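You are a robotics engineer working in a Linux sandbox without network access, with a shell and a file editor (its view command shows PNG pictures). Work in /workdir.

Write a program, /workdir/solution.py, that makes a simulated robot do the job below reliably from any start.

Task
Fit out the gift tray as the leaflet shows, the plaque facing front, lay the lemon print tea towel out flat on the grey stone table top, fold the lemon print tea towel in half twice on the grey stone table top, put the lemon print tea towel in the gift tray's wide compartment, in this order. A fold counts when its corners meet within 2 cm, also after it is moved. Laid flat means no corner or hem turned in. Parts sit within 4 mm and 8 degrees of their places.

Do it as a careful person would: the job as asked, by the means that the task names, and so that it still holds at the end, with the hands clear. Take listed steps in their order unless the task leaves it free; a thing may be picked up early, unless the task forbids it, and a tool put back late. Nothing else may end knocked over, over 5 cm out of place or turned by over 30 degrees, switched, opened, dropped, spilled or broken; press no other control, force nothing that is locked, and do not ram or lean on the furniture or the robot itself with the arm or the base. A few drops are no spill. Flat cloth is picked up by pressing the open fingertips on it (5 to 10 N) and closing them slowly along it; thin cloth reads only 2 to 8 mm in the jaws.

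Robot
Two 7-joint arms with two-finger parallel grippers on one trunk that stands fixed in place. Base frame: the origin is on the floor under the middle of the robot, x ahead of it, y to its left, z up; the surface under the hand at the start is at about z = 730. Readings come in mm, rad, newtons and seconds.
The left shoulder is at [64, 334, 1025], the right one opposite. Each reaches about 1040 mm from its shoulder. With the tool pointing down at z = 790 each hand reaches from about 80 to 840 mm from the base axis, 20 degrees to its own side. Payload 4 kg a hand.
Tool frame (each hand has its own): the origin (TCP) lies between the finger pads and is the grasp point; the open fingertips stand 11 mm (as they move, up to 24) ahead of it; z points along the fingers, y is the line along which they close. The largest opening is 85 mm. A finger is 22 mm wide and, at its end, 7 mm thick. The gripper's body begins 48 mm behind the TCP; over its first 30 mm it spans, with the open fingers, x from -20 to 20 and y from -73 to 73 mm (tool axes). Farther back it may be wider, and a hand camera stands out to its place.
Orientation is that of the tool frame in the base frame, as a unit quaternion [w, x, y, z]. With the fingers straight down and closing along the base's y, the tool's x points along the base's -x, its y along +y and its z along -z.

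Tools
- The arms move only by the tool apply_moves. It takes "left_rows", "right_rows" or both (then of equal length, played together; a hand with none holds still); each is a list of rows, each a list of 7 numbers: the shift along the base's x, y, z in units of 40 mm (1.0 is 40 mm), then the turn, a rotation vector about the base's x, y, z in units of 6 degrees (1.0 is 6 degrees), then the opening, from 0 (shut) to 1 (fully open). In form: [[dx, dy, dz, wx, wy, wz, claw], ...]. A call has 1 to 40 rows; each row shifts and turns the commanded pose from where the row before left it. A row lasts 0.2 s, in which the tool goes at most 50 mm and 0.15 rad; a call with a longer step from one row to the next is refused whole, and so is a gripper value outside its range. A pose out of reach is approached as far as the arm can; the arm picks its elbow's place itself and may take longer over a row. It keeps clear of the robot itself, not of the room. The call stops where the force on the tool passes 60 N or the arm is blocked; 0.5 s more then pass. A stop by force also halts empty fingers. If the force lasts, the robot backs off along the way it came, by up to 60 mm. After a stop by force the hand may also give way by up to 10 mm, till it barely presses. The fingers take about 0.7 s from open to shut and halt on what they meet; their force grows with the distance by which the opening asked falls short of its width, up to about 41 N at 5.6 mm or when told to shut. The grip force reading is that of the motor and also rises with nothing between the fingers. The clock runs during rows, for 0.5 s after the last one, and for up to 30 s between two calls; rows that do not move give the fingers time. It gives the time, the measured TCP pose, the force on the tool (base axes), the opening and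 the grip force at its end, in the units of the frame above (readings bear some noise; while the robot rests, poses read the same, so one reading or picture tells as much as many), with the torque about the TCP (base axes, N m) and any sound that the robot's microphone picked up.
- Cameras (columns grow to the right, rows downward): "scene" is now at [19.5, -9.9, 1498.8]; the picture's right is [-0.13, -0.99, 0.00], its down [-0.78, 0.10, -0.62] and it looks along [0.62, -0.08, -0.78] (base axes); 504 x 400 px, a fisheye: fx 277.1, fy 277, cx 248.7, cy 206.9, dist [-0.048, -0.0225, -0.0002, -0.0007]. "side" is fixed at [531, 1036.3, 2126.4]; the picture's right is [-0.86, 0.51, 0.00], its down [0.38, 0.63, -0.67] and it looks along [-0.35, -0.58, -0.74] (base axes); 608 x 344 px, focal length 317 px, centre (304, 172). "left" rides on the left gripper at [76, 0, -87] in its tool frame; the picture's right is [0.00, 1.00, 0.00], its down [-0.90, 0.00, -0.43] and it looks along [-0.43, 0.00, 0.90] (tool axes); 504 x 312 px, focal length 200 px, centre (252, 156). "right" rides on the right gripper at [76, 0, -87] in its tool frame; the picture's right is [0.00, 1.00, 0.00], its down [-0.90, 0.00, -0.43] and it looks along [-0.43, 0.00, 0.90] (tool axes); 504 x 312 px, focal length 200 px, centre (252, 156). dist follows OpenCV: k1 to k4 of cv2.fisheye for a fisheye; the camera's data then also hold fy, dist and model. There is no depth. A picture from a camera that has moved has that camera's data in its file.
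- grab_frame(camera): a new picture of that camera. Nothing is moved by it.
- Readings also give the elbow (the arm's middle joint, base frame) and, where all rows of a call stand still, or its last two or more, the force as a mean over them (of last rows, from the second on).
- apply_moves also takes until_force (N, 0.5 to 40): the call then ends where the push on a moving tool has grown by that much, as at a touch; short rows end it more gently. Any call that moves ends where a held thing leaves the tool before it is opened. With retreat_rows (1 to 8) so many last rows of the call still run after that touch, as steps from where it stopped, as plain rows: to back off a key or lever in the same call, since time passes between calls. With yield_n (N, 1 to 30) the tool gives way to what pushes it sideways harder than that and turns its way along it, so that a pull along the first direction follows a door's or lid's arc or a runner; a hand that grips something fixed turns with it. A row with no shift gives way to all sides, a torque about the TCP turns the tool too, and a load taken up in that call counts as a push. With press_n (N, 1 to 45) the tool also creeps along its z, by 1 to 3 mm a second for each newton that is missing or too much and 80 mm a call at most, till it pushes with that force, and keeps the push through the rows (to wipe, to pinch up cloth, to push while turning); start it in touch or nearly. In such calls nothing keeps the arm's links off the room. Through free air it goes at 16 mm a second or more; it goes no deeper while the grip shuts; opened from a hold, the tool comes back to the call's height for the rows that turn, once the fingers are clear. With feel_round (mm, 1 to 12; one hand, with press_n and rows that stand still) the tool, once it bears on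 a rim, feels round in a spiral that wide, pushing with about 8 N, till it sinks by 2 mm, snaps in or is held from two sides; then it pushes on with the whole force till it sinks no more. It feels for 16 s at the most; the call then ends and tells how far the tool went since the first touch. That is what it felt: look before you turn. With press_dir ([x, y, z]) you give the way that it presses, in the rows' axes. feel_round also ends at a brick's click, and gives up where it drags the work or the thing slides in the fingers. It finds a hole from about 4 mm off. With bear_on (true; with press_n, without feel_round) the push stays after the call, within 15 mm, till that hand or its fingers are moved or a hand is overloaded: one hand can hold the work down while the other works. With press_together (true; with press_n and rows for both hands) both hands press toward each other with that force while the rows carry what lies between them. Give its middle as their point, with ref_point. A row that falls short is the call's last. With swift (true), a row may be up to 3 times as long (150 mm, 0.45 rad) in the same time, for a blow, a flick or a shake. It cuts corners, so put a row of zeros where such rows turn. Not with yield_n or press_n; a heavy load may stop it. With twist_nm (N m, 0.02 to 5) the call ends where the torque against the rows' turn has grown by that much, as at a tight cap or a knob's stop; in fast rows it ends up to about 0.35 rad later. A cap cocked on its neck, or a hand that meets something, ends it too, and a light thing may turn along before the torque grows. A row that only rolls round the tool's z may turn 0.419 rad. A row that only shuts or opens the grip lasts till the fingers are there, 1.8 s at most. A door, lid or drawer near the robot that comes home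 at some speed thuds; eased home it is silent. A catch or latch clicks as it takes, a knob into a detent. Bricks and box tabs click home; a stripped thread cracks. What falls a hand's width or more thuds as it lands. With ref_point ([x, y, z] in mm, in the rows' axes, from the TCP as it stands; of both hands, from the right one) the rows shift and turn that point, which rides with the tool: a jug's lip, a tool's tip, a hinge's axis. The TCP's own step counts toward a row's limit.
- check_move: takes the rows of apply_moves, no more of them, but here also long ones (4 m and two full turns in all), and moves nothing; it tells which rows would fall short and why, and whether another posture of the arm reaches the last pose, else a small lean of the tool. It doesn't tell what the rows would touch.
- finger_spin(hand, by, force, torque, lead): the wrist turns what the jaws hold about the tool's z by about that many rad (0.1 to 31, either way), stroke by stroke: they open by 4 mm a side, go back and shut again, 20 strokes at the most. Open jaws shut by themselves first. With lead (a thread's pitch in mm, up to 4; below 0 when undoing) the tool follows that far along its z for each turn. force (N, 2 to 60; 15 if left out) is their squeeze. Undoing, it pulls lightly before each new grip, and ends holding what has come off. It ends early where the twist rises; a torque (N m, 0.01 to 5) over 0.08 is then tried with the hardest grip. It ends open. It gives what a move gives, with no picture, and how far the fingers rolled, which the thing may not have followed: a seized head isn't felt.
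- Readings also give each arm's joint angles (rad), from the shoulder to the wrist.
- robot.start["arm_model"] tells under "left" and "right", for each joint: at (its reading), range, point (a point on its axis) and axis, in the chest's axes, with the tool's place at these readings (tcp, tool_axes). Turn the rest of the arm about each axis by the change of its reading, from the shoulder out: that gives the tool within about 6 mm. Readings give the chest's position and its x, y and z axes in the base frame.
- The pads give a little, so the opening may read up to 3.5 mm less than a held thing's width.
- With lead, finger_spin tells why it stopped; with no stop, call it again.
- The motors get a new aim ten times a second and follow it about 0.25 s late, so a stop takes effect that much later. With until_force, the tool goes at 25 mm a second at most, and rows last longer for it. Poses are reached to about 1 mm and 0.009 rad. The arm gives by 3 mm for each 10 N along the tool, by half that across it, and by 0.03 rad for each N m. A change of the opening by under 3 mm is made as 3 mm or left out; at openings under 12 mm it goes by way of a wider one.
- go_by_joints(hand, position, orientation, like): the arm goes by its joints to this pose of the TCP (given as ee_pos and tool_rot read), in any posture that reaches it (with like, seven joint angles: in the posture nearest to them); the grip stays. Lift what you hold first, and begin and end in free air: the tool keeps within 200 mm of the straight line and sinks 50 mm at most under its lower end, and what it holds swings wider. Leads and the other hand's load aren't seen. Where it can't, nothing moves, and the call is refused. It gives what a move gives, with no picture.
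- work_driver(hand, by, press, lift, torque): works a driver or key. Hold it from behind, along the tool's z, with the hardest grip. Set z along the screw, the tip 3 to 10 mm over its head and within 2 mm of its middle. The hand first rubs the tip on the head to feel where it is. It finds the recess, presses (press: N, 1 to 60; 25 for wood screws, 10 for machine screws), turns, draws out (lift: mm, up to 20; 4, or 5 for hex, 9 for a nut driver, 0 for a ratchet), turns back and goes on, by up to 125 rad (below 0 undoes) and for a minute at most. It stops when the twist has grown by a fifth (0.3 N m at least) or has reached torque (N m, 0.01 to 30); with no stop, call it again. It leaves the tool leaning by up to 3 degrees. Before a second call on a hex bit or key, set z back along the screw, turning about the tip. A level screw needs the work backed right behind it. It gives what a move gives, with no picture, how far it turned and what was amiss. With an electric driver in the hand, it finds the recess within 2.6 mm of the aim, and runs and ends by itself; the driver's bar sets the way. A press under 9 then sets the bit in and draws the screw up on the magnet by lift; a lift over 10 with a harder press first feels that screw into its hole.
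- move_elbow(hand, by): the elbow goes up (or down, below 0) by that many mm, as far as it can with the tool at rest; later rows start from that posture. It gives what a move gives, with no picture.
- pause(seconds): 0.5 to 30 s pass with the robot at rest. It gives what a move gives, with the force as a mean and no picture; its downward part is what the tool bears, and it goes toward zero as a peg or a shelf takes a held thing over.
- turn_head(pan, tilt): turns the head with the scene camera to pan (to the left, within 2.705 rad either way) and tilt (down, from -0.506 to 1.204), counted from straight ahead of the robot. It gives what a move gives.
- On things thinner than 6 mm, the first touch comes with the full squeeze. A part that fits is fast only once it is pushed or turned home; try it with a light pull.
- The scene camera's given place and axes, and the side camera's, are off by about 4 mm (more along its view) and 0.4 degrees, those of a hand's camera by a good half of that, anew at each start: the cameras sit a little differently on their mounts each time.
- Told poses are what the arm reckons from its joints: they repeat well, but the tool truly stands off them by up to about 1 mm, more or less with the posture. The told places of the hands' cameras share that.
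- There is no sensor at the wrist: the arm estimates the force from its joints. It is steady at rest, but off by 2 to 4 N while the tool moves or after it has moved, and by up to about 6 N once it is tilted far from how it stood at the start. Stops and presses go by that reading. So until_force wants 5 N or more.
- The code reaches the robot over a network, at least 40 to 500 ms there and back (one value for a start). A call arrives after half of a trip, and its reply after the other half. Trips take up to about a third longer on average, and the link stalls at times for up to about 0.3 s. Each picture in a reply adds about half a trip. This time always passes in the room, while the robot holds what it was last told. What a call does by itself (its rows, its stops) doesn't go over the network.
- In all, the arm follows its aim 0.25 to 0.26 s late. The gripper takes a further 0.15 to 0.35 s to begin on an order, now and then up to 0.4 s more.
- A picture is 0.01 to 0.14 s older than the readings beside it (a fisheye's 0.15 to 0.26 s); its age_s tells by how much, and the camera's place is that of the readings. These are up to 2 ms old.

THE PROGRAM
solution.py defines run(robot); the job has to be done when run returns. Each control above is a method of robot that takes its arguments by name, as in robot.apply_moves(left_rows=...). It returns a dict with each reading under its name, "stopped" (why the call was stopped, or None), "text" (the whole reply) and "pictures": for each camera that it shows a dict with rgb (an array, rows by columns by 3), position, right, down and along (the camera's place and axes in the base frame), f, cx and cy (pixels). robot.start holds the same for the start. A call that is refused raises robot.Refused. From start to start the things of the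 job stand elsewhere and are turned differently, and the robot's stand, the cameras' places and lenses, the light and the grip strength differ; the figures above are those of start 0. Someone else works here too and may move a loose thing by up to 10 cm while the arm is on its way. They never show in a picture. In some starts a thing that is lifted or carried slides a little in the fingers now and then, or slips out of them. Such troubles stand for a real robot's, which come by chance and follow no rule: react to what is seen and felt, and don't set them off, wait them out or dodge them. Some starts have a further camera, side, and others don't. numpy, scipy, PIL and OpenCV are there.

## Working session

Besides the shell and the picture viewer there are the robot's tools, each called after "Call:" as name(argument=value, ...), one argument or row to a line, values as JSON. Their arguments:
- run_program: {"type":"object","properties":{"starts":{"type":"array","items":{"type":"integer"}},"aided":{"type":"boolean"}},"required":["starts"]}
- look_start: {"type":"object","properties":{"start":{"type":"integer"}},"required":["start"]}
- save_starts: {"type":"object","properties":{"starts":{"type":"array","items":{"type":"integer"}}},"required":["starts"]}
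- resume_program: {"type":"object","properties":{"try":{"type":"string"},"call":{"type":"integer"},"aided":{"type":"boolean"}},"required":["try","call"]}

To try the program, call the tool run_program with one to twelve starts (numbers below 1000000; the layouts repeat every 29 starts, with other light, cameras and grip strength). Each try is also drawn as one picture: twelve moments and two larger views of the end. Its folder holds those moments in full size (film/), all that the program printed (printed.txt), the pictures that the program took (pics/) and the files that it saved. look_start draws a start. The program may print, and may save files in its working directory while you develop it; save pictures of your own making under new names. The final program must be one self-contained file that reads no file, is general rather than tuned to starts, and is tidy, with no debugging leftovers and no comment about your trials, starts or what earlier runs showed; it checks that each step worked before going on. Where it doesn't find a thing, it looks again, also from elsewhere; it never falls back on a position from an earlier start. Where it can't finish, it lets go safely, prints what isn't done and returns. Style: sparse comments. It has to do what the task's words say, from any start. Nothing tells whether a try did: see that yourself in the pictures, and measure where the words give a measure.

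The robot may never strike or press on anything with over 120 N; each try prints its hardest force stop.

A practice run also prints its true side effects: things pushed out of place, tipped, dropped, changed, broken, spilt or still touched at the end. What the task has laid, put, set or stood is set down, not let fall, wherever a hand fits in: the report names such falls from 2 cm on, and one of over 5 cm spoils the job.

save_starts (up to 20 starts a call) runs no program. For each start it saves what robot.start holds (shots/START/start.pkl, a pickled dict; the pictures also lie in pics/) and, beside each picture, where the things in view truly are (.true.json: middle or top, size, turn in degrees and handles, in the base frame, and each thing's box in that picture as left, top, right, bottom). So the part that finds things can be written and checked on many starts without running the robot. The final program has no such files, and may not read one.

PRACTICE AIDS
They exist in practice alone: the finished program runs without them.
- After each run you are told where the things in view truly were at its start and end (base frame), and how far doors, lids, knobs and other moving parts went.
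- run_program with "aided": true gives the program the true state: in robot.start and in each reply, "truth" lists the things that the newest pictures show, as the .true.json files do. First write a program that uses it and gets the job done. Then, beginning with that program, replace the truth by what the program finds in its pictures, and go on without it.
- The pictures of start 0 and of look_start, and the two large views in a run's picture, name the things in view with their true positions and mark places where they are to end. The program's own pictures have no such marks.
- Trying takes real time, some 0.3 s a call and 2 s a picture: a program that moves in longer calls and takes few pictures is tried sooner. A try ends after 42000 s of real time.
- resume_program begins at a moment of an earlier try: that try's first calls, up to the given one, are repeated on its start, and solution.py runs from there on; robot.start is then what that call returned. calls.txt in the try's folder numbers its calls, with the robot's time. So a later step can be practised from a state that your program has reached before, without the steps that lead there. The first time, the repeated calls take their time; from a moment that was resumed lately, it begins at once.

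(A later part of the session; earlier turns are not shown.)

```bash
cd /workdir && cat src/a_rig.py src/b_cam.py src/c_arm.py src/d_motion.py
```

```text
from contextlib import suppress
from itertools import product

import numpy as np
import cv2
from scipy import ndimage
from scipy.optimize import least_squares, minimize
from scipy.spatial.transform import Rotation

HANDS = ("left", "right")
JAW = 85.0
CAMERA_AT = np.array([76.0, 0.0, -87.0])
UP = np.array([0.0, 0.0, 1.0])


class Trouble(Exception):
    pass


class Slipped(Trouble):
    pass


class Lost(Trouble):
    pass


def other(h):
    return HANDS[h == "left"]


def unit(v):
    v = np.asarray(v, float)
    return v / np.maximum(np.linalg.norm(v, axis=-1, keepdims=True), 1e-9)


def norm(v):
    return float(np.linalg.norm(v))


def wrap(a):
    return (a + 180.0) % 360.0 - 180.0


def heading(v):
    return float(np.degrees(np.arctan2(v[1], v[0])))


def direction(yaw):
    return np.array([np.cos(np.radians(yaw)), np.sin(np.radians(yaw)), 0.0])


def at(p, z):
    return np.array([p[0], p[1], z], float)


def turn(axis, degrees):
    return Rotation.from_rotvec(unit(axis) * np.radians(degrees)).as_matrix()


def rotvec(R):
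    return Rotation.from_matrix(R).as_rotvec()


def tool(yaw, pitch=0.0, roll=0.0):
    """Fingers down, camera side toward yaw; pitch swings the fingertips toward the camera side."""
    down = np.diag([1.0, -1.0, -1.0])
    return turn(UP, yaw) @ turn([0, 1, 0], -pitch) @ turn([1, 0, 0], roll) @ down


class Rig:
    """The robot, with its newest readings and the poses that were last commanded."""

    def __init__(self, robot):
        self.robot = robot
        self.now = dict(robot.start)
        self.aim = {h: self.pose(h) for h in HANDS}
        self.claw = {h: float(np.clip(self.width(h) / JAW, 0, 1)) for h in HANDS}

    def call(self, name, **args):
        reply = getattr(self.robot, name)(**args)
        self.now.update(reply)
        self.reply = reply
        return reply

    def pos(self, h):
        return np.array(self.now[h + "_ee_pos"], float)

    def rot(self, h):
        w, x, y, z = self.now[h + "_tool_rot"]
        return Rotation.from_quat([x, y, z, w]).as_matrix()

    def pose(self, h):
        return self.pos(h), self.rot(h)

    def width(self, h):
        return float(self.now[h + "_gripper_width"])

    def force(self, h):
        return np.array(self.now[h + "_contact_force"], float)

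    def joints(self, h):
        return np.array(self.now[h + "_joint angles"], float)

    def play(self, tracks, **options):
        """Plays equally long lists of (position, rotation, claw), one entry a row."""
        n = len(next(iter(tracks.values())))
        for i in range(0, n, 40):
            rows = {}
            for h, track in tracks.items():
                p0, R0 = self.aim[h]
                rows[h + "_rows"] = []
                for p, R, claw in track[i:i + 40]:
                    row = [*((p - p0) / 40), *(np.degrees(rotvec(R @ R0.T)) / 6), np.clip(claw, 0, 1)]
                    rows[h + "_rows"].append([round(float(v), 5) for v in row])
                    p0, R0 = p, R
                self.aim[h], self.claw[h] = (p0, R0), claw
            reply = self.call("apply_moves", **rows, **options)
            stopped, short = reply["stopped"], "out of reach" in reply["text"]
            if short and not all(self.there(h, *self.aim[h], 10, 5) for h in tracks):
                stopped = stopped or "out of reach"
            if stopped or short or "press_n" in options:
                for h in tracks:
                    self.aim[h] = self.pose(h)
            if stopped and "left the tool" in stopped:
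                raise Slipped("a thing slips out of the fingers")
            if stopped:
                return stopped
        return None

    def move(self, goals, step=45.0, swing=8.0, **options):
        """Moves one or both hands through equally many waypoints (position, rotation[, claw])."""
        tracks = {h: [] for h in goals}
        last = {h: (*self.aim[h], self.claw[h]) for h in goals}
        for k in range(len(next(iter(goals.values())))):
            legs, n = {}, 1
            for h, way in goals.items():
                p0, R0, c0 = last[h]
                p = p0 if way[k][0] is None else np.asarray(way[k][0], float)
                R = R0 if way[k][1] is None else way[k][1]
                c = way[k][2] if len(way[k]) > 2 else c0
                w = rotvec(R @ R0.T)
                n = max(n, int(np.ceil(norm(p - p0) / step)), int(np.ceil(np.degrees(norm(w)) / swing)))
                legs[h], last[h] = (p0, R0, p, w, c), (p, R, c)
            for h, (p0, R0, p, w, c) in legs.items():
                for t in np.arange(1, n + 1) / n:
                    tracks[h].append((p0 + t * (p - p0), Rotation.from_rotvec(t * w).as_matrix() @ R0, c))
        return self.play(tracks, **options)

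    def go(self, h, p=None, R=None, claw=None, **options):
        return self.move({h: [(p, R, self.claw[h] if claw is None else claw)]}, **options)

    def grip(self, hands, opening, rows=1, **options):
        hands = [hands] if isinstance(hands, str) else hands
        return self.play({h: [(*self.aim[h], c) for c in np.linspace(self.claw[h], opening / JAW, rows + 1)[1:]]
                          for h in hands}, **options)

    def frame(self, camera):
        return self.call("grab_frame", camera=camera)["pictures"][camera]


def project(pic, points):
    """Pixels of base-frame points; far outside the picture for those behind the camera."""
    d = np.asarray(points, float) - pic["position"]
    x, y, z = d @ pic["right"], d @ pic["down"], d @ pic["along"]
    if pic.get("model") == "fisheye":
        r = np.hypot(x, y) + 1e-9
        t = np.arctan2(r, z)
        k = pic["dist"]
        s = t * (1 + k[0] * t ** 2 + k[1] * t ** 4 + k[2] * t ** 6 + k[3] * t ** 8) / r
        seen = t < 1.05
    else:
        s = 1 / np.maximum(z, 1e-3)
        seen = z > 5
    uv = np.stack([pic["cx"] + pic["f"] * s * x, pic["cy"] + pic.get("fy", pic["f"]) * s * y], -1) - 0.5
    return np.where(seen[..., None], uv, -1e4)


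def rays(pic, uv):
    uv = np.asarray(uv, float) + 0.5
    x, y = (uv[..., 0] - pic["cx"]) / pic["f"], (uv[..., 1] - pic["cy"]) / pic.get("fy", pic["f"])
    if pic.get("model") == "fisheye":
        r = np.hypot(x, y) + 1e-9
        k, t = pic["dist"], r
        for _ in range(12):
            t = np.minimum(r / (1 + k[0] * t ** 2 + k[1] * t ** 4 + k[2] * t ** 6 + k[3] * t ** 8), 1.4)
        x, y = x * np.tan(t) / r, y * np.tan(t) / r
    return x[..., None] * pic["right"] + y[..., None] * pic["down"] + pic["along"]


def on_level(pic, uv, z):
    """Where the rays through these pixels meet the level z."""
    d = rays(pic, uv)
    return pic["position"] + d * ((z - pic["position"][2]) / np.minimum(d[..., 2], -1e-3))[..., None]


UPPER_ARM, FOREARM, HAND_LENGTH = 421.0, 314.0, 310.0


class Place:
    """A frame: an origin, a heading, and how far its z is tilted toward that heading."""

    def __init__(self, origin, yaw, tilt=0.0, R=None):
        self.origin = np.array(origin, float)
        self.R = Rotation.from_euler("ZY", [yaw, tilt], degrees=True).as_matrix() if R is None else R
        self.yaw = float(wrap(heading(self.R[:, 1]) - 90))
        self.tilt = float(np.degrees(np.arccos(np.clip(self.R[2, 2], -1, 1))))

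    def inner(self, point, yaw=0.0):
        return Place(self.out(point), self.yaw + yaw)

    def moved(self, change):
        """Shifted along and turned about the base's axes (mm, degrees)."""
        return Place(self.origin + change[:3], 0, R=cv2.Rodrigues(np.radians(change[3:]))[0] @ self.R)

    def out(self, points):
        return np.asarray(points, float) @ self.R.T + self.origin

    def into(self, points):
        return (np.asarray(points, float) - self.origin) @ self.R


def box(place, low, high):
    """Signed distance to a box given in a frame."""
    middle, half = (np.add(low, high)) / 2, (np.subtract(high, low)) / 2

    def distance(points):
        d = np.abs(place.into(points) - middle) - half
        return np.linalg.norm(np.maximum(d, 0), axis=-1) + np.minimum(d.max(-1), 0)
    return distance


def easel(place, low, high, lean):
    """A box whose face toward -y leans back."""
    block, normal = box(place, low, high), turn([1, 0, 0], -lean) @ [0, -1, 0]
    return lambda points: np.maximum(block(points), (place.into(points) - [0, low[1], 0]) @ normal)


def post(foot, radius, height):
    """Signed distance to an upright cylinder."""
    def distance(points):
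        d = points - foot
        d = np.stack([np.hypot(d[..., 0], d[..., 1]) - radius, d[..., 2] - height], -1)
        return np.linalg.norm(np.maximum(d, 0), axis=-1) + np.minimum(d.max(-1), 0)
    return distance


def spheres(middles, radii):
    """Signed distance to a set of spheres."""
    return lambda points: (np.linalg.norm(points[..., None, :] - middles, axis=-1) - radii).min(-1)


def tip_ahead(opening):
    return 11 + 13.5 * np.sqrt(max(1 - (opening / JAW) ** 2.2, 0))


def hand_balls(opening):
    """Spheres (x, y, z, radius) that cover a hand, in its tool frame."""
    w, tip = opening / 2, tip_ahead(opening)
    half = [(x, w + 3.5, tip - z, 3.5) for x in (-7.5, 0, 7.5) for z in (3.5, 11, 19)]
    half += [(x, w + 7, tip - 30, 7) for x in (-6, 6)] + [(x, w + 10, tip - 45, 12) for x in (-7, 7)]
    knuckle = 52 + opening * 0.11
    half += [(x, (w + 10 + knuckle) / 2, tip - 60, 12) for x in (-8, 8)]
    half += [(x, y, z, 12) for x in (-8, 8) for y in (knuckle, 30) for z in (-60, -78)] + [(58, 26, -160, 20)]
    balls = half + [(x, -y, z, r) for x, y, z, r in half]
    balls += [(0, 0, -66, 18), (0, 0, -105, 39), (0, 0, -135, 40), (78, 0, -100, 22), (55, 0, -115, 18)]
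    return np.array(balls + [(0, 0, z, 48) for z in (-170, -205, -240, -275, -310)])


def split(R):
    """The yaw of the camera side and the lean, as a level rotation vector."""
    axis = np.cross(-UP, R[:, 2])
    lean = unit(axis) * np.arctan2(norm(axis), -R[2, 2])
    return heading(Rotation.from_rotvec(-lean).apply(R[:, 0])), lean


def joined(yaw, lean):
    return Rotation.from_rotvec(lean).as_matrix() @ tool(yaw)


class Arm:
    """What one arm can reach with its elbow up."""

    def __init__(self, hand, start):
        points = np.array(start["arm_model"][hand]["point"]) + start["chest position"]
        self.hand, self.shoulder = hand, at(points[0], points[1][2])

    def azimuth(self, p):
        return heading(p - self.shoulder)

    def elbow(self, wrist):
        line = wrist - self.shoulder
        d = np.clip(np.linalg.norm(line, axis=-1, keepdims=True), 120, UPPER_ARM + FOREARM - 0.1)
        along = (d * d + UPPER_ARM ** 2 - FOREARM ** 2) / (2 * d)
        line = unit(line)
        return self.shoulder + along * line + np.sqrt(UPPER_ARM ** 2 - along ** 2) * unit(UP - line * line[..., 2:])

    def strain(self, p, R):
        """0 for an easy pose; from 1 on, a joint is too near its end. Takes arrays of poses too."""
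        angle = lambda a, b: np.degrees(np.arccos(np.clip((a * b).sum(-1), -1, 1)))
        wrist = p - HAND_LENGTH * R[..., 2]
        out = wrist - self.shoulder
        fore, side = unit(wrist - self.elbow(wrist)), unit(np.cross(UP, out))
        hinge = unit(np.cross(fore, R[..., 2]) + 0.1 * side)
        hinge = hinge * np.where((hinge * side).sum(-1, keepdims=True) > 0, 1, -1)
        d, radius = np.linalg.norm(out, axis=-1), np.linalg.norm(out[..., :2], axis=-1)
        return np.max([0 * d, (d - 685) / 35, (315 - d) / 45, (220 - radius) / 70, (angle(fore, R[..., 2]) - 95) / 14,
                       (angle(-hinge, R[..., 1]) - 135) / 28, (angle(hinge, side) - 55) / 35], axis=0)

    def balls(self, p, R, opening):
        hand = hand_balls(opening)
        wrist = p - HAND_LENGTH * R[:, 2]
        elbow = self.elbow(wrist)
        links = np.vstack([np.linspace(wrist, elbow, 6)[1:], np.linspace(elbow, self.shoulder, 7)[1:]])
        return np.vstack([hand[:, :3] @ R.T + p, links]), np.r_[hand[:, 3], np.full(len(links), 55.0)]

    def eased(self, point, R, ahead=0.0, axis=None, most=76):
        """The pose that puts a point this far ahead of the TCP in its place, leant from R no more than is needed."""
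        axis = direction(self.azimuth(point) - 90) if axis is None else axis
        leans = np.arange(-most, most + 1, 2.0)
        Rs = Rotation.from_rotvec(np.radians(leans)[:, None] * axis).as_matrix() @ R
        ps = point - ahead * Rs[..., 2]
        k = np.argmin(np.maximum(self.strain(ps, Rs), 0.5) + np.abs(leans) / 2000)
        return ps[k], Rs[k]

    def bend(self, p, R):
        """Above 0 where the hand is bent down from the forearm."""
        wrist = p - HAND_LENGTH * R[:, 2]
        return np.cross(unit(wrist - self.elbow(wrist)), R[:, 2]) @ direction(self.azimuth(wrist) + 90)

    def between(self, a, b):
        """Poses between a and b that keep the wrist off the shoulder, and its joints off their ends."""
        ends = []
        for p, R in (a, b):
            wrist = p - HAND_LENGTH * R[:, 2]
            yaw, lean = split(turn(UP, -self.azimuth(wrist)) @ R)
            ends.append(np.r_[wrist[:2] - self.shoulder[:2], p[2], lean[:2], yaw, min(norm((wrist - self.shoulder)[:2]), 360)])
        poses = self.through(ends)
        if len({self.bend(*pose) > 0 for pose in [a, b] + poses}) > 1:
            upright = np.array([1, 1, 1, 0, 1, 1, 1])
            poses = self.through([ends[0], ends[0] * upright, ends[1] * upright, ends[1]])
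        return poses

    def through(self, states):
        """Poses through states of wrist x and y, height, sideways and forward lean, yaw, and least radius of the wrist."""
        poses = []
        for a, b in zip(states, states[1:]):
            n = int(max(norm((b - a)[:3]) / 10, norm((b - a)[3:5]) / 0.03, abs(b - a)[5] / 2)) + 1
            for x, y, z, sideways, forward, yaw, least in np.linspace(a, b, n, endpoint=False):
                R = turn(UP, heading((x, y))) @ joined(yaw, (sideways, forward, 0))
                wrist = self.shoulder + unit((x, y, 0)) * max(np.hypot(x, y), least)
                poses.append((at(wrist + HAND_LENGTH * R[:, 2], z), R))
        return poses[1:]


class Mover(Rig):
    """Moves that mind the arms' reach and the room."""

    def __init__(self, robot):
        super().__init__(robot)
        self.arm = {h: Arm(h, robot.start) for h in HANDS}
        self.table = None
        self.solids = {}
        self.load = {}

    def floor(self):
        return self.table.origin[2]

    def room(self, points, only=None):
        """How far these points of the table lie from the named things, or from all and the table's front edge."""
        gaps = [distance(points) for name in only or self.solids if name != "arm" for distance in self.solids.get(name, [])]
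        return np.min(gaps + [self.table.into(points)[..., 0] + 1000 * bool(only)], axis=0)

    def clearance(self, h, p, R, opening, skip=(), load=None):
        points, radii = self.arm[h].balls(p, R, opening)
        if load is not None:
            points, radii = np.vstack([points, load @ R.T + p]), np.r_[radii, np.zeros(len(load))]
        gaps = [(distance(points) - radii).min() for name, group in self.solids.items() if name not in skip
                for distance in group]
        return min(gaps, default=100.0)

    def apart(self, poses):
        (a, ra), (b, rb) = (self.arm[h].balls(*poses[h], 50) for h in HANDS)
        return float((np.linalg.norm(a[:, None] - b[None], axis=-1) - ra[:, None] - rb[None]).min())

    def cost(self, h, p, R, opening, skip=(), rises=(0,), room=12.0):
        """Infinite for a pose out of reach or in collision; small for an easy one with room around it."""
        strain = max(self.arm[h].strain(p + rise * UP, R) for rise in rises)
        if strain >= 1:
            return np.inf
        gap = min(self.clearance(h, p + rise * UP, R, opening, skip) for rise in rises)
        return np.inf if gap < 1 else strain ** 2 + 3 * max(0, 1 - gap / room) ** 2

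    def there(self, h, p, R, mm=6.0, degrees=3.0):
        return norm(self.pos(h) - p) < mm and np.degrees(norm(rotvec(R @ self.rot(h).T))) < degrees

    def raise_elbow(self, h, slack=60.0):
        p, R = self.pose(h)
        top = self.arm[h].elbow(p - HAND_LENGTH * R[:, 2])
        elbow = np.array(self.now[h + "_elbow"])
        if norm(top - elbow) > slack:
            self.call("move_elbow", hand=h, by=float(max(top[2] - elbow[2], 0) + 10))

    def unwind(self, h):
        """Brings a wrist that has rolled over back to its usual side."""
        joints = self.joints(h)
        if abs(joints[4]) < 1.9:
            return
        u, v, z = self.table.into(self.pos(h))
        self.aim[h] = self.pose(h)
        self.move({h: [(self.table.out([u, v, max(z, 200)]), None), (self.table.out([min(u, 300), max(v, -250), max(z, 200)]), None)]})
        p = self.table.out([200, 250 if h == "left" else -120, 300])
        R = tool(self.arm[h].azimuth(p))
        x, y, z, w = Rotation.from_matrix(R).as_quat()
        try:
            self.call("go_by_joints", hand=h, position=p.tolist(), orientation=[w, x, y, z], like=list(self.robot.start[h + "_joint angles"]))
        except self.robot.Refused:
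            raise Trouble(f"the {h} wrist cannot be turned back") from None
        self.aim[h] = self.pose(h)

    def route(self, h, p, R, height):
        p0, R0 = self.aim[h]
        a, b = (at(p0, max(p0[2], height)), R0), (at(p, max(p[2], height)), R)
        fine, kept = self.arm[h].between(a, b) + [b], [a]
        for pose, (q, S) in zip(fine, fine[1:]):
            if norm(q - kept[-1][0]) > 44 or np.degrees(norm(rotvec(S @ kept[-1][1].T))) > 7.9:
                kept.append(pose)
        return [a] + [self.dodged(h, *pose) for pose in kept[1:]] + [b, (np.asarray(p, float), R)]

    def dodged(self, h, p, R):
        """A pose on the way, shifted off the wall and the leaflet as far as is needed."""
        low = [name for name in self.solids if name not in ("room", "leaflet")]
        for shift in sorted(((u, v, 0) for u in range(-120, 61, 20) for v in range(0, 221, 20)), key=norm):
            q = p + self.table.R @ shift
            if self.clearance(h, q, R, JAW, low, self.load.get(h)) > 18 and (not any(shift) or self.arm[h].strain(q, R) < 1):
                return q, R
        return p, R

    def stages(self, h, way):
        """The elbow drifts sideways as the hand turns, so near a wall the way is cut into short stages."""
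        stages, turned = [[]], 0.0
        for (_, before, *_), pose in zip(way[:1] + way, way):
            elbow = self.arm[h].elbow(pose[0] - HAND_LENGTH * pose[1][:, 2])
            turned += np.degrees(norm(rotvec(pose[1] @ before.T)))
            if turned > max(20, (self.room(elbow, ["room"]) - 60) / 1.5):
                stages, turned = stages + [[]], 0.0
            stages[-1].append(pose)
        return stages

    def travel(self, h, p, R, height=0.0, opening=None, step=45.0):
        """Goes to a pose by way of the given height."""
        for attempt in range(3):
            self.unwind(h)
            claw = self.claw[h] if opening is None else opening / JAW
            way = [(q, S, claw) for q, S in self.route(h, p, R, height)]
            for k, stage in enumerate(self.stages(h, [way[0][:2]] + way[1:])):
                if k:
                    self.raise_elbow(h, 25)
                stopped = self.move({h: stage}, step=step)
                if stopped:
                    break
            if self.there(h, p, R):
                return self.raise_elbow(h, 25 if self.room(np.array(self.now[h + "_elbow"]), ["room"]) < 170 else 60)
            self.aim[h] = self.pose(h)
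            back = unit(at(self.arm[h].shoulder + [420, 0, 0] - self.pos(h), 0))
            self.go(h, self.pos(h) + 25 * back + [0, 0, 20 if self.pos(h)[2] < 1000 else -20])
            self.raise_elbow(h)
        raise Trouble(f"the {h} hand does not get to {np.round(p)}")

    def touch(self, h, p, force=6.0):
        """Moves toward p till something is met; tells whether it was."""
        return bool(self.go(h, p, until_force=force))

    def view_pose(self, h, target, distance, yaws=None, pitch=15.0):
        """A pose whose camera has the target in the part of the picture that the fingers leave free."""
        arm, best = self.arm[h], (np.inf, None)
        base = arm.azimuth(target)
        for rank, yaw in enumerate(base + np.arange(-150, 151, 30) if yaws is None else yaws):
            for extra in (0, -15, 15, 30, 45):
                R = tool(yaw, pitch + extra)
                p = target - distance * (R @ unit([-0.22, 0, 1])) - R @ CAMERA_AT
                cost = self.cost(h, p, R, JAW, room=35) + abs(extra) / 25
                cost += np.degrees(norm(rotvec(R @ self.aim[h][1].T))) / 250 if yaws is None else rank / 10
                best = min(best, (cost, (p, R)), key=lambda b: b[0])
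        if best[1] is None:
            raise Trouble(f"no view of {np.round(target)} for the {h} hand")
        return best[1]

    def look(self, h, target, distance, yaws=None, pitch=15.0):
        p, R = self.view_pose(h, np.asarray(target, float), distance, yaws, pitch)
        self.travel(h, p, R, min(p[2], 880), None if h in self.load else JAW)
        return self.frame(h)

    def park(self, h, wide=20):
        arm = self.arm[h]
        u, v, z = self.table.into(at(arm.shoulder + 420 * direction(wide if h == "left" else -wide), 1080))
        p = self.table.out([u, max(v, -440), z])
        self.travel(h, p, tool(arm.azimuth(p)), 880)
```

```bash
cd /workdir && cat src/i_fitter.py src/s_slide.py; cat exp_head.py exp_tray.py
```

```text
PITCHES = np.arange(-80, 81, 10)
AHEAD, PLAY = 10.0, 9.0
CARRY_HEIGHT = 150.0


class Holds:
    """What each way for a hand to hold a part in one place costs, by pitch and by the side of the camera."""

    def __init__(self, mover, part, place, h=FITS):
        self.part, self.place, self.hand = part, place, h
        self.sides = np.arange(0, 360, 15 if part.round else 90)
        self.costs = np.full((len(PITCHES), len(self.sides)), np.inf)
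        low = [name for name in mover.solids if name not in ("room", "leaflet")]
        for i, j in np.ndindex(self.costs.shape):
            p, R = self.pose(i, j)
            opening = part.across(self.sides[j]) + PLAY
            if opening < JAW and R[2, 2] < -0.55 and mover.arm[h].strain(p, R) < 1:
                points, radii = mover.arm[h].balls(p, R, opening)
                if (points[:, 2] - radii).min() > mover.floor() + 1:
                    self.costs[i, j] = mover.cost(h, p, R, opening, (part.name,), (0, 80), 5) + (PITCHES[i] / 70) ** 2
            if np.isfinite(self.costs[i, j]):
                self.costs[i, j] += 3 * max(0, 1 - mover.clearance(h, p, R, opening, low) / 18) ** 2 + 8 * R[2, 1] ** 2

    def pose(self, i, j, place=None, held=AHEAD * UP):
        place = place or self.place
        R = place.R @ tool(self.sides[j], PITCHES[i])
        return place.out(self.part.grip) - R @ held, R


class Carry:
    """The best way to take a part from one place to another: a pitch, and a side at either end."""

    def __init__(self, source, target, extra=0.0):
        self.source, self.target, self.part, self.hand = source, target, source.part, source.hand
        costs = source.costs[:, :, None] + target.costs[:, None, :]
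        if not self.part.round:
            period = 180 if self.part is DIVIDER else 360
            costs += np.where((source.sides[:, None] - target.sides) % period, np.inf, 4 * (source.sides % 180 == 0))
        self.cost = costs.min() + extra
        self.pitch, self.first, self.last = np.unravel_index(costs.argmin(), costs.shape)
        self.across = self.part.across(source.sides[self.first])
        self.held = AHEAD * UP

    def start(self, place=None):
        return self.source.pose(self.pitch, self.first, place)

    def end(self, place=None):
        return self.target.pose(self.pitch, self.last, place, self.held)


class Fitter(Finder):
    """Brings the parts to their seats."""

    def settle(self, h, p, R):
        """Takes out what the arm falls short of a pose."""
        self.go(h, p, R)
        for _ in range(2):
            if not self.there(h, p, R, 0.7, 0.3):
                self.go(h, self.aim[h][0] + 0.9 * (p - self.pos(h)), R @ self.rot(h).T @ self.aim[h][1])

    def bench(self, part, h):
        """A free spot, in the tray or on the board, at which a part is set down to be taken anew."""
        others = [each.name for each in PARTS if each is not part]
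        if h == FITS:
            spots = [self.tray.out([-44, y, TRAY_FLOOR]) for y in (0, -55, 55)]
        else:
            spots = [self.board.out([56, y, BOARD_TOP]) for y in (0, -45, 45)]
        return max(spots, key=lambda spot: min(self.room(spot + 20 * UP, others), 60))

    def detours(self, source, seat):
        """Carries to the bench. A part that lies with its foot toward the arm may first have to be laid the other way round."""
        part, h = source.part, source.hand
        spot = self.bench(part, h)
        for yaw in [0] if part.round else self.tray.yaw + np.array([-37, 37]) if part is DIVIDER else range(0, 360, 20):
            place = part.resting(spot, yaw)
            if part is not PLAQUE or place.R[:, 0] @ direction(self.arm[FITS].azimuth(spot)) < 0.4:
                yield Carry(source, Holds(self, part, place, h), Carry(Holds(self, part, place), seat).cost + 2 + 2 * (h != FITS))
        if part.round and source.place.tilt > 30 and norm(source.place.origin - spot) > 45:
            yield Carry(source, Holds(self, part, part.resting(spot, self.arm[FITS].azimuth(spot) + 180, True), h), seat.costs.min() + 7)

    def plan(self, part):
        place, seat = self.places[part], Holds(self, part, self.seat(part))
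        source = Holds(self, part, place)
        carries = [Carry(source, seat, 0 if place.tilt < 3 else np.inf)]
        if carries[0].cost > 2:
            carries += self.detours(source, seat)
            if part is not DIVIDER and self.table.into(place.origin)[1] > 100:
                carries += self.detours(Holds(self, part, place, other(FITS)), seat)
        best = min(carries, key=lambda carry: carry.cost)
        if best.cost == np.inf:
            raise Trouble(f"the {part.name} cannot be reached")
        return best, best.target is seat

    def sighted(self, carry, opening):
        """Looks at the part from close by, just before it is taken."""
        h, part, place = carry.hand, carry.part, carry.source.place
        p, R = carry.start()
        if part is PLAQUE:
            pic = self.look(h, place.origin, 190, place.yaw + 180 + np.array([0, 20, -20, 40, -40]), 52)
        else:
            self.travel(h, p + R @ ([40, 0, -125] if part is DIVIDER else [0, 0, -40]), R, self.floor() + CARRY_HEIGHT, opening)
            pic = self.frame(h)
        place = self.confirmed(pic, part, place, 20 if part is DIVIDER else 9)
        if place is None:
            raise Trouble(f"the {part.name} is not where it was")
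        return self.centred(pic, place) if part is DIVIDER else place

    def pick(self, carry):
        h, part, across = carry.hand, carry.part, carry.across
        opening = across + max([PLAY] + [w for w in (14, 22) if self.clearance(h, *carry.start(), across + w, (part.name,)) > 3])
        place = self.sighted(carry, opening if part.round else JAW)
        p, R = carry.start(place)
        if not part.round:
            self.travel(h, p - 50 * R[:, 2], R, self.floor() + CARRY_HEIGHT, opening)
        self.settle(h, p - 32 * R[:, 2], R)
        if self.touch(h, self.aim[h][0] + 32 * R[:, 2], 12):
            raise Trouble(f"the fingers meet something at the {part.name}")
        self.grip(h, max(across - 9, 0))
        if not max(across - 8, 0.8) < self.width(h) < across + 4:
            raise Trouble(f"the {part.name} is not in the fingers")
        p, R = self.pose(h)
        self.load[h] = (place.out(part.corners) - p) @ R
        carry.held = (place.out(part.grip) - p) @ R * [1, 0, 1]
        del self.solids[part.name]
        self.go(h, self.aim[h][0] + 24 * UP, step=12)

    def hover(self, h, p, R):
        width = self.width(h)
        self.travel(h, p, R, self.floor() + CARRY_HEIGHT)
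        if self.width(h) < width - 2.5:
            raise Slipped("the part is no longer in the fingers")

    def release(self, h):
        self.aim[h] = self.aim[h] if self.there(h, *self.aim[h], 3) else self.pose(h)
        self.load.pop(h, None)
        self.grip(h, min(self.width(h) + PLAY + 1, JAW))
        p, R = self.aim[h]
        self.move({h: [(p - 34 * R[:, 2], R), (p - 34 * R[:, 2] + 30 * UP, R)]}, step=18)

    def set_down(self, carry, place):
        p, R = carry.end(place)
        self.hover(carry.hand, p + 18 * UP, R)
        self.touch(carry.hand, p - 4 * UP, 6)
        self.release(carry.hand)
        self.note(carry.part, place)

    def insert(self, carry):
        """Lowers the part into its seat, a plate with a slight stir that lets both its ends in; tells whether it went down."""
        part = carry.part
        p, R = carry.end()
        self.hover(FITS, p + (part.depth + 45) * UP, R)
        if not self.follow_tray(self.frame(FITS)):
            self.find_tray()
            p, R = carry.end(self.seat(part))
            self.hover(FITS, p + (part.depth + 45) * UP, R)
        p, R = carry.end(self.seat(part))
        self.settle(FITS, p + (part.depth + 7) * UP, R)
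        (top, R), claw = self.aim[FITS], self.claw[FITS]
        stir = [] if part.round else [top + 1.6 * direction(50 * k) - (6 + k / 2) * UP for k in range(15)] + [top - 14 * UP]
        self.move({FITS: [(q, R) for q in stir + [top - (part.depth + 11) * UP]]}, until_force=7)
        if self.pos(FITS)[2] > p[2] + 3:
            feel = {"feel_round": 3} if self.pos(FITS)[2] > p[2] + 7 else {}
            self.play({FITS: [(*self.aim[FITS], claw)] * 5}, press_n=14, press_dir=[0, 0, -1], **feel)
        return self.pos(FITS)[2] < p[2] + 4.5

    def is_near_seat(self, part, mm, degrees):
        place = self.places[part]
        return norm(place.origin - self.seat(part).origin) < mm and min(place.tilt, 180 - place.tilt * (part is DIVIDER)) < degrees

    def is_seated(self, part):
        yaws = self.tray.yaw + np.array([0, 20, -20, 180, 160, 200, 40, -40, 140, 220, 90, -90])
        pic = self.look(FITS, self.tray.out([80, -15 * (part is PLAQUE), INSERT_TOP]), 250, yaws, 36)
        if not self.follow_tray(pic):
            pic = self.find_tray()
        return self.confirmed(pic, part, self.seat(part), 12 if part is DIVIDER else 5) is not None

    def advance(self, part):
        """Takes a part to its seat, or to where it can be taken better; tells whether it is seated."""
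        carry, final = self.plan(part)
        if carry.hand != FITS:
            self.park(FITS)
        self.pick(carry)
        if not final:
            self.set_down(carry, carry.target.place)
        elif self.insert(carry) or part is not DIVIDER:
            self.release(FITS)
            self.note(part, self.seat(part))
            if not self.is_seated(part):
                raise Trouble(f"the {part.name} does not sit right")
            return True
        else:
            self.set_down(carry, part.resting(self.bench(part, FITS), self.tray.yaw + 37))
        return False

    def clear_hands(self):
        for h in HANDS:
            if h in self.load or self.pos(h)[2] < self.floor() + 90:
                self.release(h)
        if self.arm["left"].azimuth(self.pos("left")) < 50:
            self.park("left", 55)

    def fit(self, part):
        last = None if part in self.places else self.board.origin
        for attempt in range(10):
            try:
                if last is not None:
                    self.locate(part, last)
                    if self.is_near_seat(part, 6, 20) and (self.is_seated(part) or self.is_near_seat(part, 4, 8)):
                        return
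                if self.advance(part):
                    return
                last = None
            except Lost:
                raise
            except Trouble:
                held = [self.pos(h) for h in self.load]
                last = held[0] if held else self.places.get(part, self.board).origin
            self.clear_hands()
        raise Trouble(f"the {part.name} is not in its place")

    def fit_out(self):
        pic = self.survey()
        self.note(DIVIDER, self.board.inner([60, 0, BOARD_TOP + 23]))
        self.note(PLAQUE, self.board.inner([-27.6, 121.5, BOARD_TOP + 30], -90))
        for k, part in enumerate(PARTS):
            self.take_stock(self.find_board() if k else pic, PARTS[k:])
            self.fit(part)


TIP = 23.0
BOARD_HANDLES = [((60, -98, BOARD_TOP + 2), 90)]
TRAY_HANDLES = [((-146, 0, 16), 90), ((0, 134, 16), 0), ((0, -134, 16), 0)]


def straight(start, goal, point):
    yield [Place(start.origin + t * (goal.origin - start.origin), start.yaw + t * wrap(goal.yaw - start.yaw))
           for t in np.linspace(0, 1, 5)]


def trailing(start, goal, point):
    """Courses on which a thing held at a point follows like a trailer, so that it hardly twists the jaws."""
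    axle = -at(point, 0) * (115 / norm(point[:2])) ** 2
    need = goal.out(axle) - start.out(axle)
    for delay in (0, 0.5, 1):
        yaws = start.yaw + wrap(goal.yaw - start.yaw) * np.clip(np.linspace(0, 2, 13) - delay, 0, 1)
        ways = np.array([direction(yaw + heading(point)) for yaw in (yaws[1:] + yaws[:-1]) / 2])
        lengths = ways @ np.linalg.solve(ways.T @ ways + 0.5 * np.eye(3), need)
        rest = need - lengths @ ways
        steps = lengths[:, None] * ways + unit(rest) * min(norm(rest), 15 + abs(lengths).sum() / 5) / len(ways)
        yield [Place(p, yaw).inner(-axle) for p, yaw in zip(np.cumsum([start.out(axle), *steps], 0), yaws)]


def amiss(a, b):
    """How far two places differ; below 1 they count as the same."""
    return np.hypot(norm(a.origin - b.origin) / 28, wrap(a.yaw - b.yaw) / 13)


class Slider(Fitter):
    """Slides the empty board out of the way and the tray within reach of both hands, and both back again."""

    def course_cost(self, name, stops, goal):
        """Small for a short course to the goal that keeps the tray off the leaflet, the wall and what lies to its left."""
        cost = 6 * amiss(stops[-1], goal) / amiss(stops[0], goal) + sum(norm(a.origin - b.origin) for a, b in zip(stops, stops[1:])) / 200
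        if name == "tray":
            corners = np.array([stop.out(grid_of((-150, 0, 150), (-138, 0, 138), (3,))) for stop in stops + [goal]])
            gaps, reach = self.room(corners, ("room", "leaflet")).min(1), self.table.into(corners)[..., 1].max(1)
            cost += max(min(gaps[0], gaps[-1], 15) - gaps.min(), reach.max() - max(reach[0], reach[-1]) - 25, 0) / 2
        return cost

    def slide(self, name, start, goal, handles, courses):
        """Slides a thing by a handle to the goal, or half of the way where that is easier; gives its new place."""
        options, others = [], set(self.solids) - {"room", "leaflet"}
        for (point, yaw), share in product(handles, (1, 2)):
            for stops in (course[:len(course) // share + 1] for course in courses(start, goal, point)):
                base = self.course_cost(name, stops, goal)
                for side, pitch, h in product((0, 180), range(-40, 41, 10), HANDS):
                    R = tool(yaw + side, pitch)
                    way = [(stop.out(point + 11 * abs(R[2, 0]) * UP - TIP * R[:, 2]), stop.R @ R) for stop in stops]
                    cost = base + (pitch / 30) ** 2
                    if all(cost < option[0] for option in options):
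                        cost += self.cost(h, *way[0], 50, (name,), (0, 80)) + self.cost(h, *way[-1], 50, others, (0, 80))
                        options.append((cost + max(self.cost(h, *pose, 10, others) for pose in way), h, way, stops[-1]))
        cost, h, way, end = min(options, key=lambda option: option[0])
        if cost == np.inf:
            raise Trouble(f"the {name} cannot be reached")
        self.park(other(h), 30)
        self.travel(h, way[0][0] + 32 * UP, way[0][1], self.floor() + 130, 56)
        if not self.touch(h, way[0][0], 10):
            self.grip(h, 0)
        held = 3 < self.width(h) < 40
        if held:
            self.move({h: way[1:]}, step=18, swing=3)
        self.release(h)
        self.park(h, 30)
        return end if held else start

    def shift_board(self, goal):
        for attempt in range(6):
            self.set_board(self.board_in(self.gaze(self.board.origin)) or self.board)
            if amiss(self.board, goal) < 1:
                return
            self.set_board(self.slide("board", self.board, goal, BOARD_HANDLES, straight))
        raise Trouble("the board does not slide to its place")

    def shift_tray(self, goal):
        for attempt in range(6):
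            self.find_tray()
            for part in PARTS:
                self.note(part, self.seat(part))
            if amiss(self.tray, goal) < 1 + attempt / 8:
                return
            self.set_tray(self.slide("tray", self.tray, goal, TRAY_HANDLES, trailing))
        raise Trouble("the tray does not slide to its place")
import time,pickle
LOG=[]; TRUTH={}
_call=Rig.call
OUT=open('out.txt','w')
def P(*a): print(*a,file=OUT,flush=True)
def call(self,name,**a):
    t=time.time(); r=_call(self,name,**a)
    for o in r.get('truth') or []: TRUTH[o['name']]=o
    LOG.append((name,a,{k:v for k,v in r.items() if k!='pictures'},time.time()-t))
    if name=='grab_frame': pickle.dump(LOG,open('log.pkl','wb'))
    odd=[l[:130] for l in r['text'].split('\n') if 'short' in l or ('stopped' in l and 'as was asked' not in l)]
    if odd and name!='check_move': P('  !',len(LOG),odd)
    return r
Rig.call=call
def thing(g,n):
    for o in g.robot.start.get('truth') or []: TRUTH.setdefault(o['name'],o)
    for t in TRUTH.values():
        if n in t['name']: return t
NAMES={'divider':'tray divider','plaque':'gift plaque','candle':'citrus candle','green cup':'green gift cup','yellow cup':'yellow gift cup','blue cup':'blue gift cup'}
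def err(a,b): return np.r_[b.into(a.origin)[:2],wrap(a.yaw-b.yaw)].round(1).tolist() if a is not None else None
def plc(o): return Place(at(o['centre'],730),o['yaw'])
def true_place(g,part):
    o=thing(g,NAMES[part.name]); return Place(o['centre'],o['yaw']-(90 if part is PLAQUE else 0),o['tilt'] if o['tilt']>10 else 0)
def L(v,n=1): return np.round(v,n).tolist()
T0=time.time()
def guarded(f):
    def run(robot):
        try: f(robot)
        except Exception:
            import traceback; P(traceback.format_exc()[-450:])
        pickle.dump(LOG,open('log.pkl','wb'))
    return run
def tdiff(g,part,pl):
    o=thing(g,NAMES[part.name])
    if pl is None or o is None: return None
    d=pl.into(o['centre']) if not part.round else np.array(o['centre'])-pl.origin
    return '%s%s'%(L(d),' tilt%d/%.0f'%(o['tilt'],pl.tilt) if o['tilt']>2 or pl.tilt>2 else '')
def tag(*t): LOG[-1][2]['tag']=tuple((x.origin,x.R) if isinstance(x,Place) else x for x in t)
class TrayDev:
    def take_stock(s,pic,parts):
        LOG[-1][2]['mount']=s.mount; super().take_stock(pic,parts); bad=[p.name for p in parts if p not in s.places or thing(s,NAMES[p.name]) and norm(s.places[p].origin-thing(s,NAMES[p.name])['centre'])>5]
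        if bad: P('stock',bad)
    def plan(s,part):
        c,f=super().plan(part); P(part.name,c.hand[0],'cost %.1f'%c.cost,PITCHES[c.pitch],'w%.0f'%c.across,'seat' if f else 'bench%.0f'%c.target.place.tilt,'c%d'%len(LOG)); return c,f
    def confirmed(s,pic,part,place,*a):
        tag('near',part.name,place); r=super().confirmed(pic,part,place,*a)
        if r is None: f,sc=s.fitted([pic],part,place); P('    unconfirmed %.2f'%sc,L(f.origin-place.origin),'true',tdiff(s,part,place))
        return r
    def sighted(s,c,o):
        r=super().sighted(c,o); P('    see',tdiff(s,c.part,r)); return r
    def insert(s,c):
        n=len(LOG); r=super().insert(c); P('    down',r,L(s.pos('right')[2]-c.end()[0][2]),[k for e in LOG[n:] for k in('press_n','feel_round') if k in e[1]]); return r
    def is_seated(s,part):
        r=super().is_seated(part); tag('after',part.name); o=thing(s,NAMES[part.name])
        P('    seated',r,*((L(plc(thing(s,'wooden gift')).into(o['centre'])-part.seat),o['tilt']) if o else ())); return r
    def peer(s,part,place,eye):
        r=super().peer(part,place,eye); tag('peer',part.name,place,eye); P('    peer %.2f'%r[1],tdiff(s,part,r[0])); return r
    def advance(s,part):
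        try: return super().advance(part)
        except Trouble as e: P('    TROUBLE',str(e)[4:],'c%d'%len(LOG),L(s.table.into(s.pos('right')),0),s.width('right')); raise
```

```bash
cd /workdir && ls runs | tr '\n' ' '; echo; for d in runs/022*; do echo $d $(grep -E "SPREAD|FOLD1|FOLD2|TRAY " $d/out.txt | tr '\n' ';'); done; grep -h -E "HANG|LAID|FOLD|pinch right .* left" runs/022_start6[1-6]*/out.txt | cut -c1-60 | head -50
```

```text
003_start1 004_start1 005_start13 005_start23 005_start9 006_start0 006_start1 006_start11 006_start13 006_start14 006_start20 006_start6 006_start8 007_start0 007_start11 007_start6 007_start8 008_start8 009_start0 009_start11 009_start13 009_start14 009_start18 009_start20 009_start27 009_start3 009_start4 009_start6 009_start7 009_start8 010_start0 010_start10 010_start12 010_start14 010_start17 010_start19 010_start22 010_start27 010_start3 010_start4 010_start6 010_start8 011_start0 011_start10 011_start12 011_start14 011_start17 011_start19 011_start22 011_start27 011_start3 011_start4 011_start6 011_start8 012_start0 012_start1 012_start10 012_start11 012_start12 012_start17 012_start19 012_start22 012_start27 012_start3 012_start4 012_start7 013_start14 014_start1 014_start10 014_start11 014_start12 014_start18 014_start2 014_start21 014_start24 014_start27 014_start28 014_start7 014_start9 015_start29 015_start30 015_start31 015_start36 015_start38 015_start39 015_start41 015_start44 015_start47 015_start48 015_start50 015_start57 016_start10 017_start10 018_start10 019_start10 020_start10 021_start10 022_start58 022_start59 022_start61 022_start62 022_start64 022_start65 022_start66 022_start69 022_start71 022_start76 022_start80 022_start86 
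runs/022_start58 TRAY FAILED the board with the parts is not to be seen;SPREAD True 307;FOLD1 [316. 229.] [2, 10, 305, 306, 313, 314];FOLD2 [165. 247.] [5, 16, 27, 27, 31, 33];TRAY [27, 34, 56, 69, 81, 94];
runs/022_start59 TRAY FAILED the plaque is not in its place;SPREAD False 355;
runs/022_start61 SPREAD False 215;
runs/022_start62 SPREAD True 266;FOLD1 [317. 231.] [5, 5, 316, 316, 317, 317];FOLD2 [162. 240.] [3, 6, 8, 16, 17, 19];
runs/022_start64 SPREAD False 272;
runs/022_start65 SPREAD False 290;
runs/022_start66 SPREAD True 127;FOLD1 [318. 232.] [5, 6, 309, 314, 314, 319];FOLD2 [203. 277.] [46, 71, 96, 147, 155, 175];
runs/022_start69 SPREAD False 273;
runs/022_start71 TRAY FAILED the plaque is not to be seen;SPREAD False 344;
runs/022_start76 TRAY FAILED the candle is not in its place;SPREAD True 205;FOLD1 [320. 231.] [3, 8, 308, 310, 314, 316];FOLD2 [210. 268.] [46, 52, 89, 110, 150, 195];
runs/022_start80 SPREAD False 255;
runs/022_start86 SPREAD False 262;FOLD1 [318. 232.] [2, 5, 310, 311, 312, 313];FOLD2 [163. 237.] [4, 5, 7, 13, 17, 19];
   pinch right 2.5/39 left 2.5/39
HANG c=275 t=640 r=2653 [[396, 256, 42], [395, 268, 42], [80
LAID c=278 t=645 r=2708 [[397, 327, 3], [397, 332, 1], [80, 
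FOLD1 [317. 231.] [5, 5, 316, 316, 317, 317]
   pinch right 4.4/38 left 5.1/24
HANG c=296 t=687 r=2985 [[92, 340, 42], [86, 348, 38], [72, 
LAID c=299 t=692 r=3038 [[167, 337, 1], [152, 345, 1], [150,
FOLD2 [162. 240.] [3, 6, 8, 16, 17, 19]
   pinch right 2.4/42 left 2.4/42
HANG c=285 t=592 r=2124 [[403, -145, 52], [392, -135, 47], [
LAID c=288 t=597 r=2177 [[401, -46, 3], [396, -46, 1], [81, 
FOLD1 [318. 232.] [5, 6, 309, 314, 314, 319]
   pinch right 2.8/42 left 2.4/42
HANG c=306 t=638 r=2404 [[111, 22, 46], [203, 153, 1], [66, 
LAID c=309 t=643 r=2454 [[199, 31, 1], [277, 163, 1], [131, 
FOLD2 [203. 277.] [46, 71, 96, 147, 155, 175]
```

```bash
cd /workdir && for r in 012_start10 016_start10 017_start10 018_start10 019_start10 020_start10 021_start10; do echo "== $r $(stat -c %y runs/$r/calls.txt | cut -c1-19) $(wc -l < runs/$r/calls.txt) $(tail -1 runs/$r/calls.txt | cut -c1-50)"; done; cut -c1-150 runs/021_start10/out.txt; cut -c1-110 runs/020_start10/out.txt | head -20; head -5 runs/021_start10/calls.txt | cut -c1-150
```

```text
== 012_start10 1970-01-01 00:00:00 165 165 535.1 s grab_frame
== 016_start10 1970-01-01 00:00:00 181 181 537.7 s grab_frame
== 017_start10 1970-01-01 00:00:00 167 167 621.6 s apply_moves
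== 018_start10 1970-01-01 00:00:00 150 150 485.1 s apply_moves
== 019_start10 1970-01-01 00:00:00 150 150 489.7 s apply_moves
== 020_start10 1970-01-01 00:00:00 182 182 561.3 s grab_frame
== 021_start10 1970-01-01 00:00:00 171 171 509.9 s apply_moves
S1r a=0.51 n=2 c=6 t=442 r=21 [[175, -253, 1], [382, 145, 2], [391, 135, 2], [179, -252, 2]] 0.51 85.0 85.3
edge 62 2.5 7 6 (4.0, 3.9) 756.5
  lifted (2.9, 20.5)
   pinch right 2.9 lean 0 z 734 c=26
along (2.9, 20.5)
up (2.9, 21.0)
grip 3.3 (5.0, 0.0)
grip 0 (2.9, 20.6)
grip 7 (6.5, 0.5)
grip 0 (3.2, 20.4)
  lifted (3.2, 20.9)
end c=37 t=510 r=443 [[174, -241, 1], [356, 67, 1], [366, 36, 2], [189, -229, 2]] 0.42 85.0 2.9
S1r a=0.51 n=2 c=6 t=442 r=14 [[175, -253, 1], [382, 145, 2], [391, 135, 2], [179, -252, 2]] 0.51 85.0 85.3
   pinch right 6.1 lean 6 z 735 c=9
   pinch left 5.0 lean 20 z 736 c=12
   carried [5.0, 2.9] span 121 
HANG c=17 t=483 r=244 [[430, 78, 19], [478, 78, 22], [483, 11, 47], [451, 26, 48]] 0.08 5.0 2.9
   carried [4.3, 2.9] span 121 
LAID c=20 t=490 r=306 [[327, 80, 1], [345, 69, 9], [328, 18, 1], [300, 19, 1]] 0.27 4.3 2.9
S2r a=0.29 n=1 c=27 t=508 r=376 [[333, 84, 1], [352, 74, 9], [334, 21, 1], [307, 22, 1]] 0.28 85.3 85.3
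FOLD2 [262. 186.] [23, 27, 56, 63, 67, 69]
   pinch right 3.2 lean 0 z 735 c=30
   carried [3.2]  
HANG c=35 t=531 r=567 [[325, -311, 58], [347, -311, 61], [332, -317, 89], [308, -331, 76]] 0.08 85.3 3.2
   carried [3.2]  
LAID c=38 t=538 r=675 [[343, -341, 9], [347, -331, 7], [358, -364, 7], [298, -344, 7]] 0.19 85.3 3.2
END c=48 t=561 r=777 [[342, -351, 9], [346, -340, 7], [357, -374, 7], [297, -353, 7]] 0.2 85.3 85.3
TRAY [12, 27, 35, 45, 51, 64]
1 7.2 s apply_moves
2 14.5 s apply_moves
3 15.9 s turn_head
4 16.2 s grab_frame
5 18.4 s apply_moves
```

```bash
cd /workdir && cat cl.py; tail -12 runs/022_start59/out.txt | cut -c1-220; python cl.py 022_start59 484 495 | cut -c1-260
```

```text
import pickle,sys,glob
d=glob.glob('runs/'+sys.argv[1]+'*')[0]; a,b=int(sys.argv[2]),int(sys.argv[3]); H=sys.argv[4:] or ['right']
L=pickle.load(open(d+'/log.pkl','rb'))
for i,(n,A,r,t) in enumerate(L[a-1:b],a):
    if n!='grab_frame': print(i,n[:5],[k[:6] for k in A],len(A.get('right_rows',A.get('left_rows',[]))),r['time'],'r%.0f'%t,*[(r[h+'_ee_pos'],r[h+'_gripper_width'],r[h+'_grasp_force'],r[h+'_contact_force']) for h in H],(r['stopped'] or '')[8:60])
  ! 492 ['left hand out of reach, approached as far as the arm can: row 1 (row 1: the arm would meet the other arm; short by 32.0 mm and 0.0']
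  ! 493 ['left hand out of reach, approached as far as the arm can: row 1 (row 1: the arm would meet the other arm; short by 40.0 mm and 0.0']
  ! 494 ['left hand out of reach, approached as far as the arm can: row 1 (row 1: the arm would meet the other arm; short by 32.0 mm and 0.0']
  self.wait("left")
    ~~~~~~~~~^^^^^^^^
  File "solution.py", line 1659, in wait
    self.travel(h, *self.holding(h, spot, self.arm[h].azimuth(spot)), self.floor() + 200, JAW)
    ~~~~~~~~~~~^^^^^^^^^^^^^^^^^^^^^^^^^^^^^^^^^^^^^^^^^^^^^^^^^^^^^^^^^^^^^^^^^^^^^^^^^^^^^^^
  File "solution.py", line 468, in travel
    raise Trouble(f"the {h} hand does not get to {np.round(p)}")
<run_path>.Trouble: the left hand does not get to [ 517.  434. 1053.]

484 apply ['left_r', 'right_'] 20 942.0 r38 ([610.5, -80.0, 756.4], 2.7, 4.7, [-0.3, 2.4, 10.3]) 
487 apply ['left_r', 'right_'] 2 944.8 r20 ([610.4, -80.8, 757.4], 25.5, 0.3, [-0.7, -0.8, 1.1]) 
488 apply ['left_r', 'right_'] 4 946.2 r7 ([608.7, -83.4, 839.3], 26.1, 0.1, [-1.8, -0.5, 1.4]) 
489 apply ['left_r'] 18 947.2 r3 ([608.9, -83.1, 839.1], 26.1, 0.0, [-1.1, -0.4, 1.6]) 
490 apply ['left_r'] 1 948.7 r3 ([608.9, -83.2, 839.2], 26.1, 0.1, [-1.1, -0.4, 1.5]) 
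491 apply ['left_r'] 17 949.5 r2 ([608.9, -83.2, 839.2], 26.1, 0.1, [-1.1, -0.4, 1.6]) 
492 apply ['left_r'] 1 950.4 r2 ([608.9, -83.2, 839.2], 26.1, 0.0, [-1.1, -0.5, 1.6]) 
493 apply ['left_r'] 17 951.2 r1 ([608.9, -83.2, 839.2], 26.1, 0.0, [-1.1, -0.5, 1.5]) 
494 apply ['left_r'] 1 952.1 r2 ([608.9, -83.2, 839.2], 26.1, 0.0, [-1.1, -0.5, 1.5]) 
```

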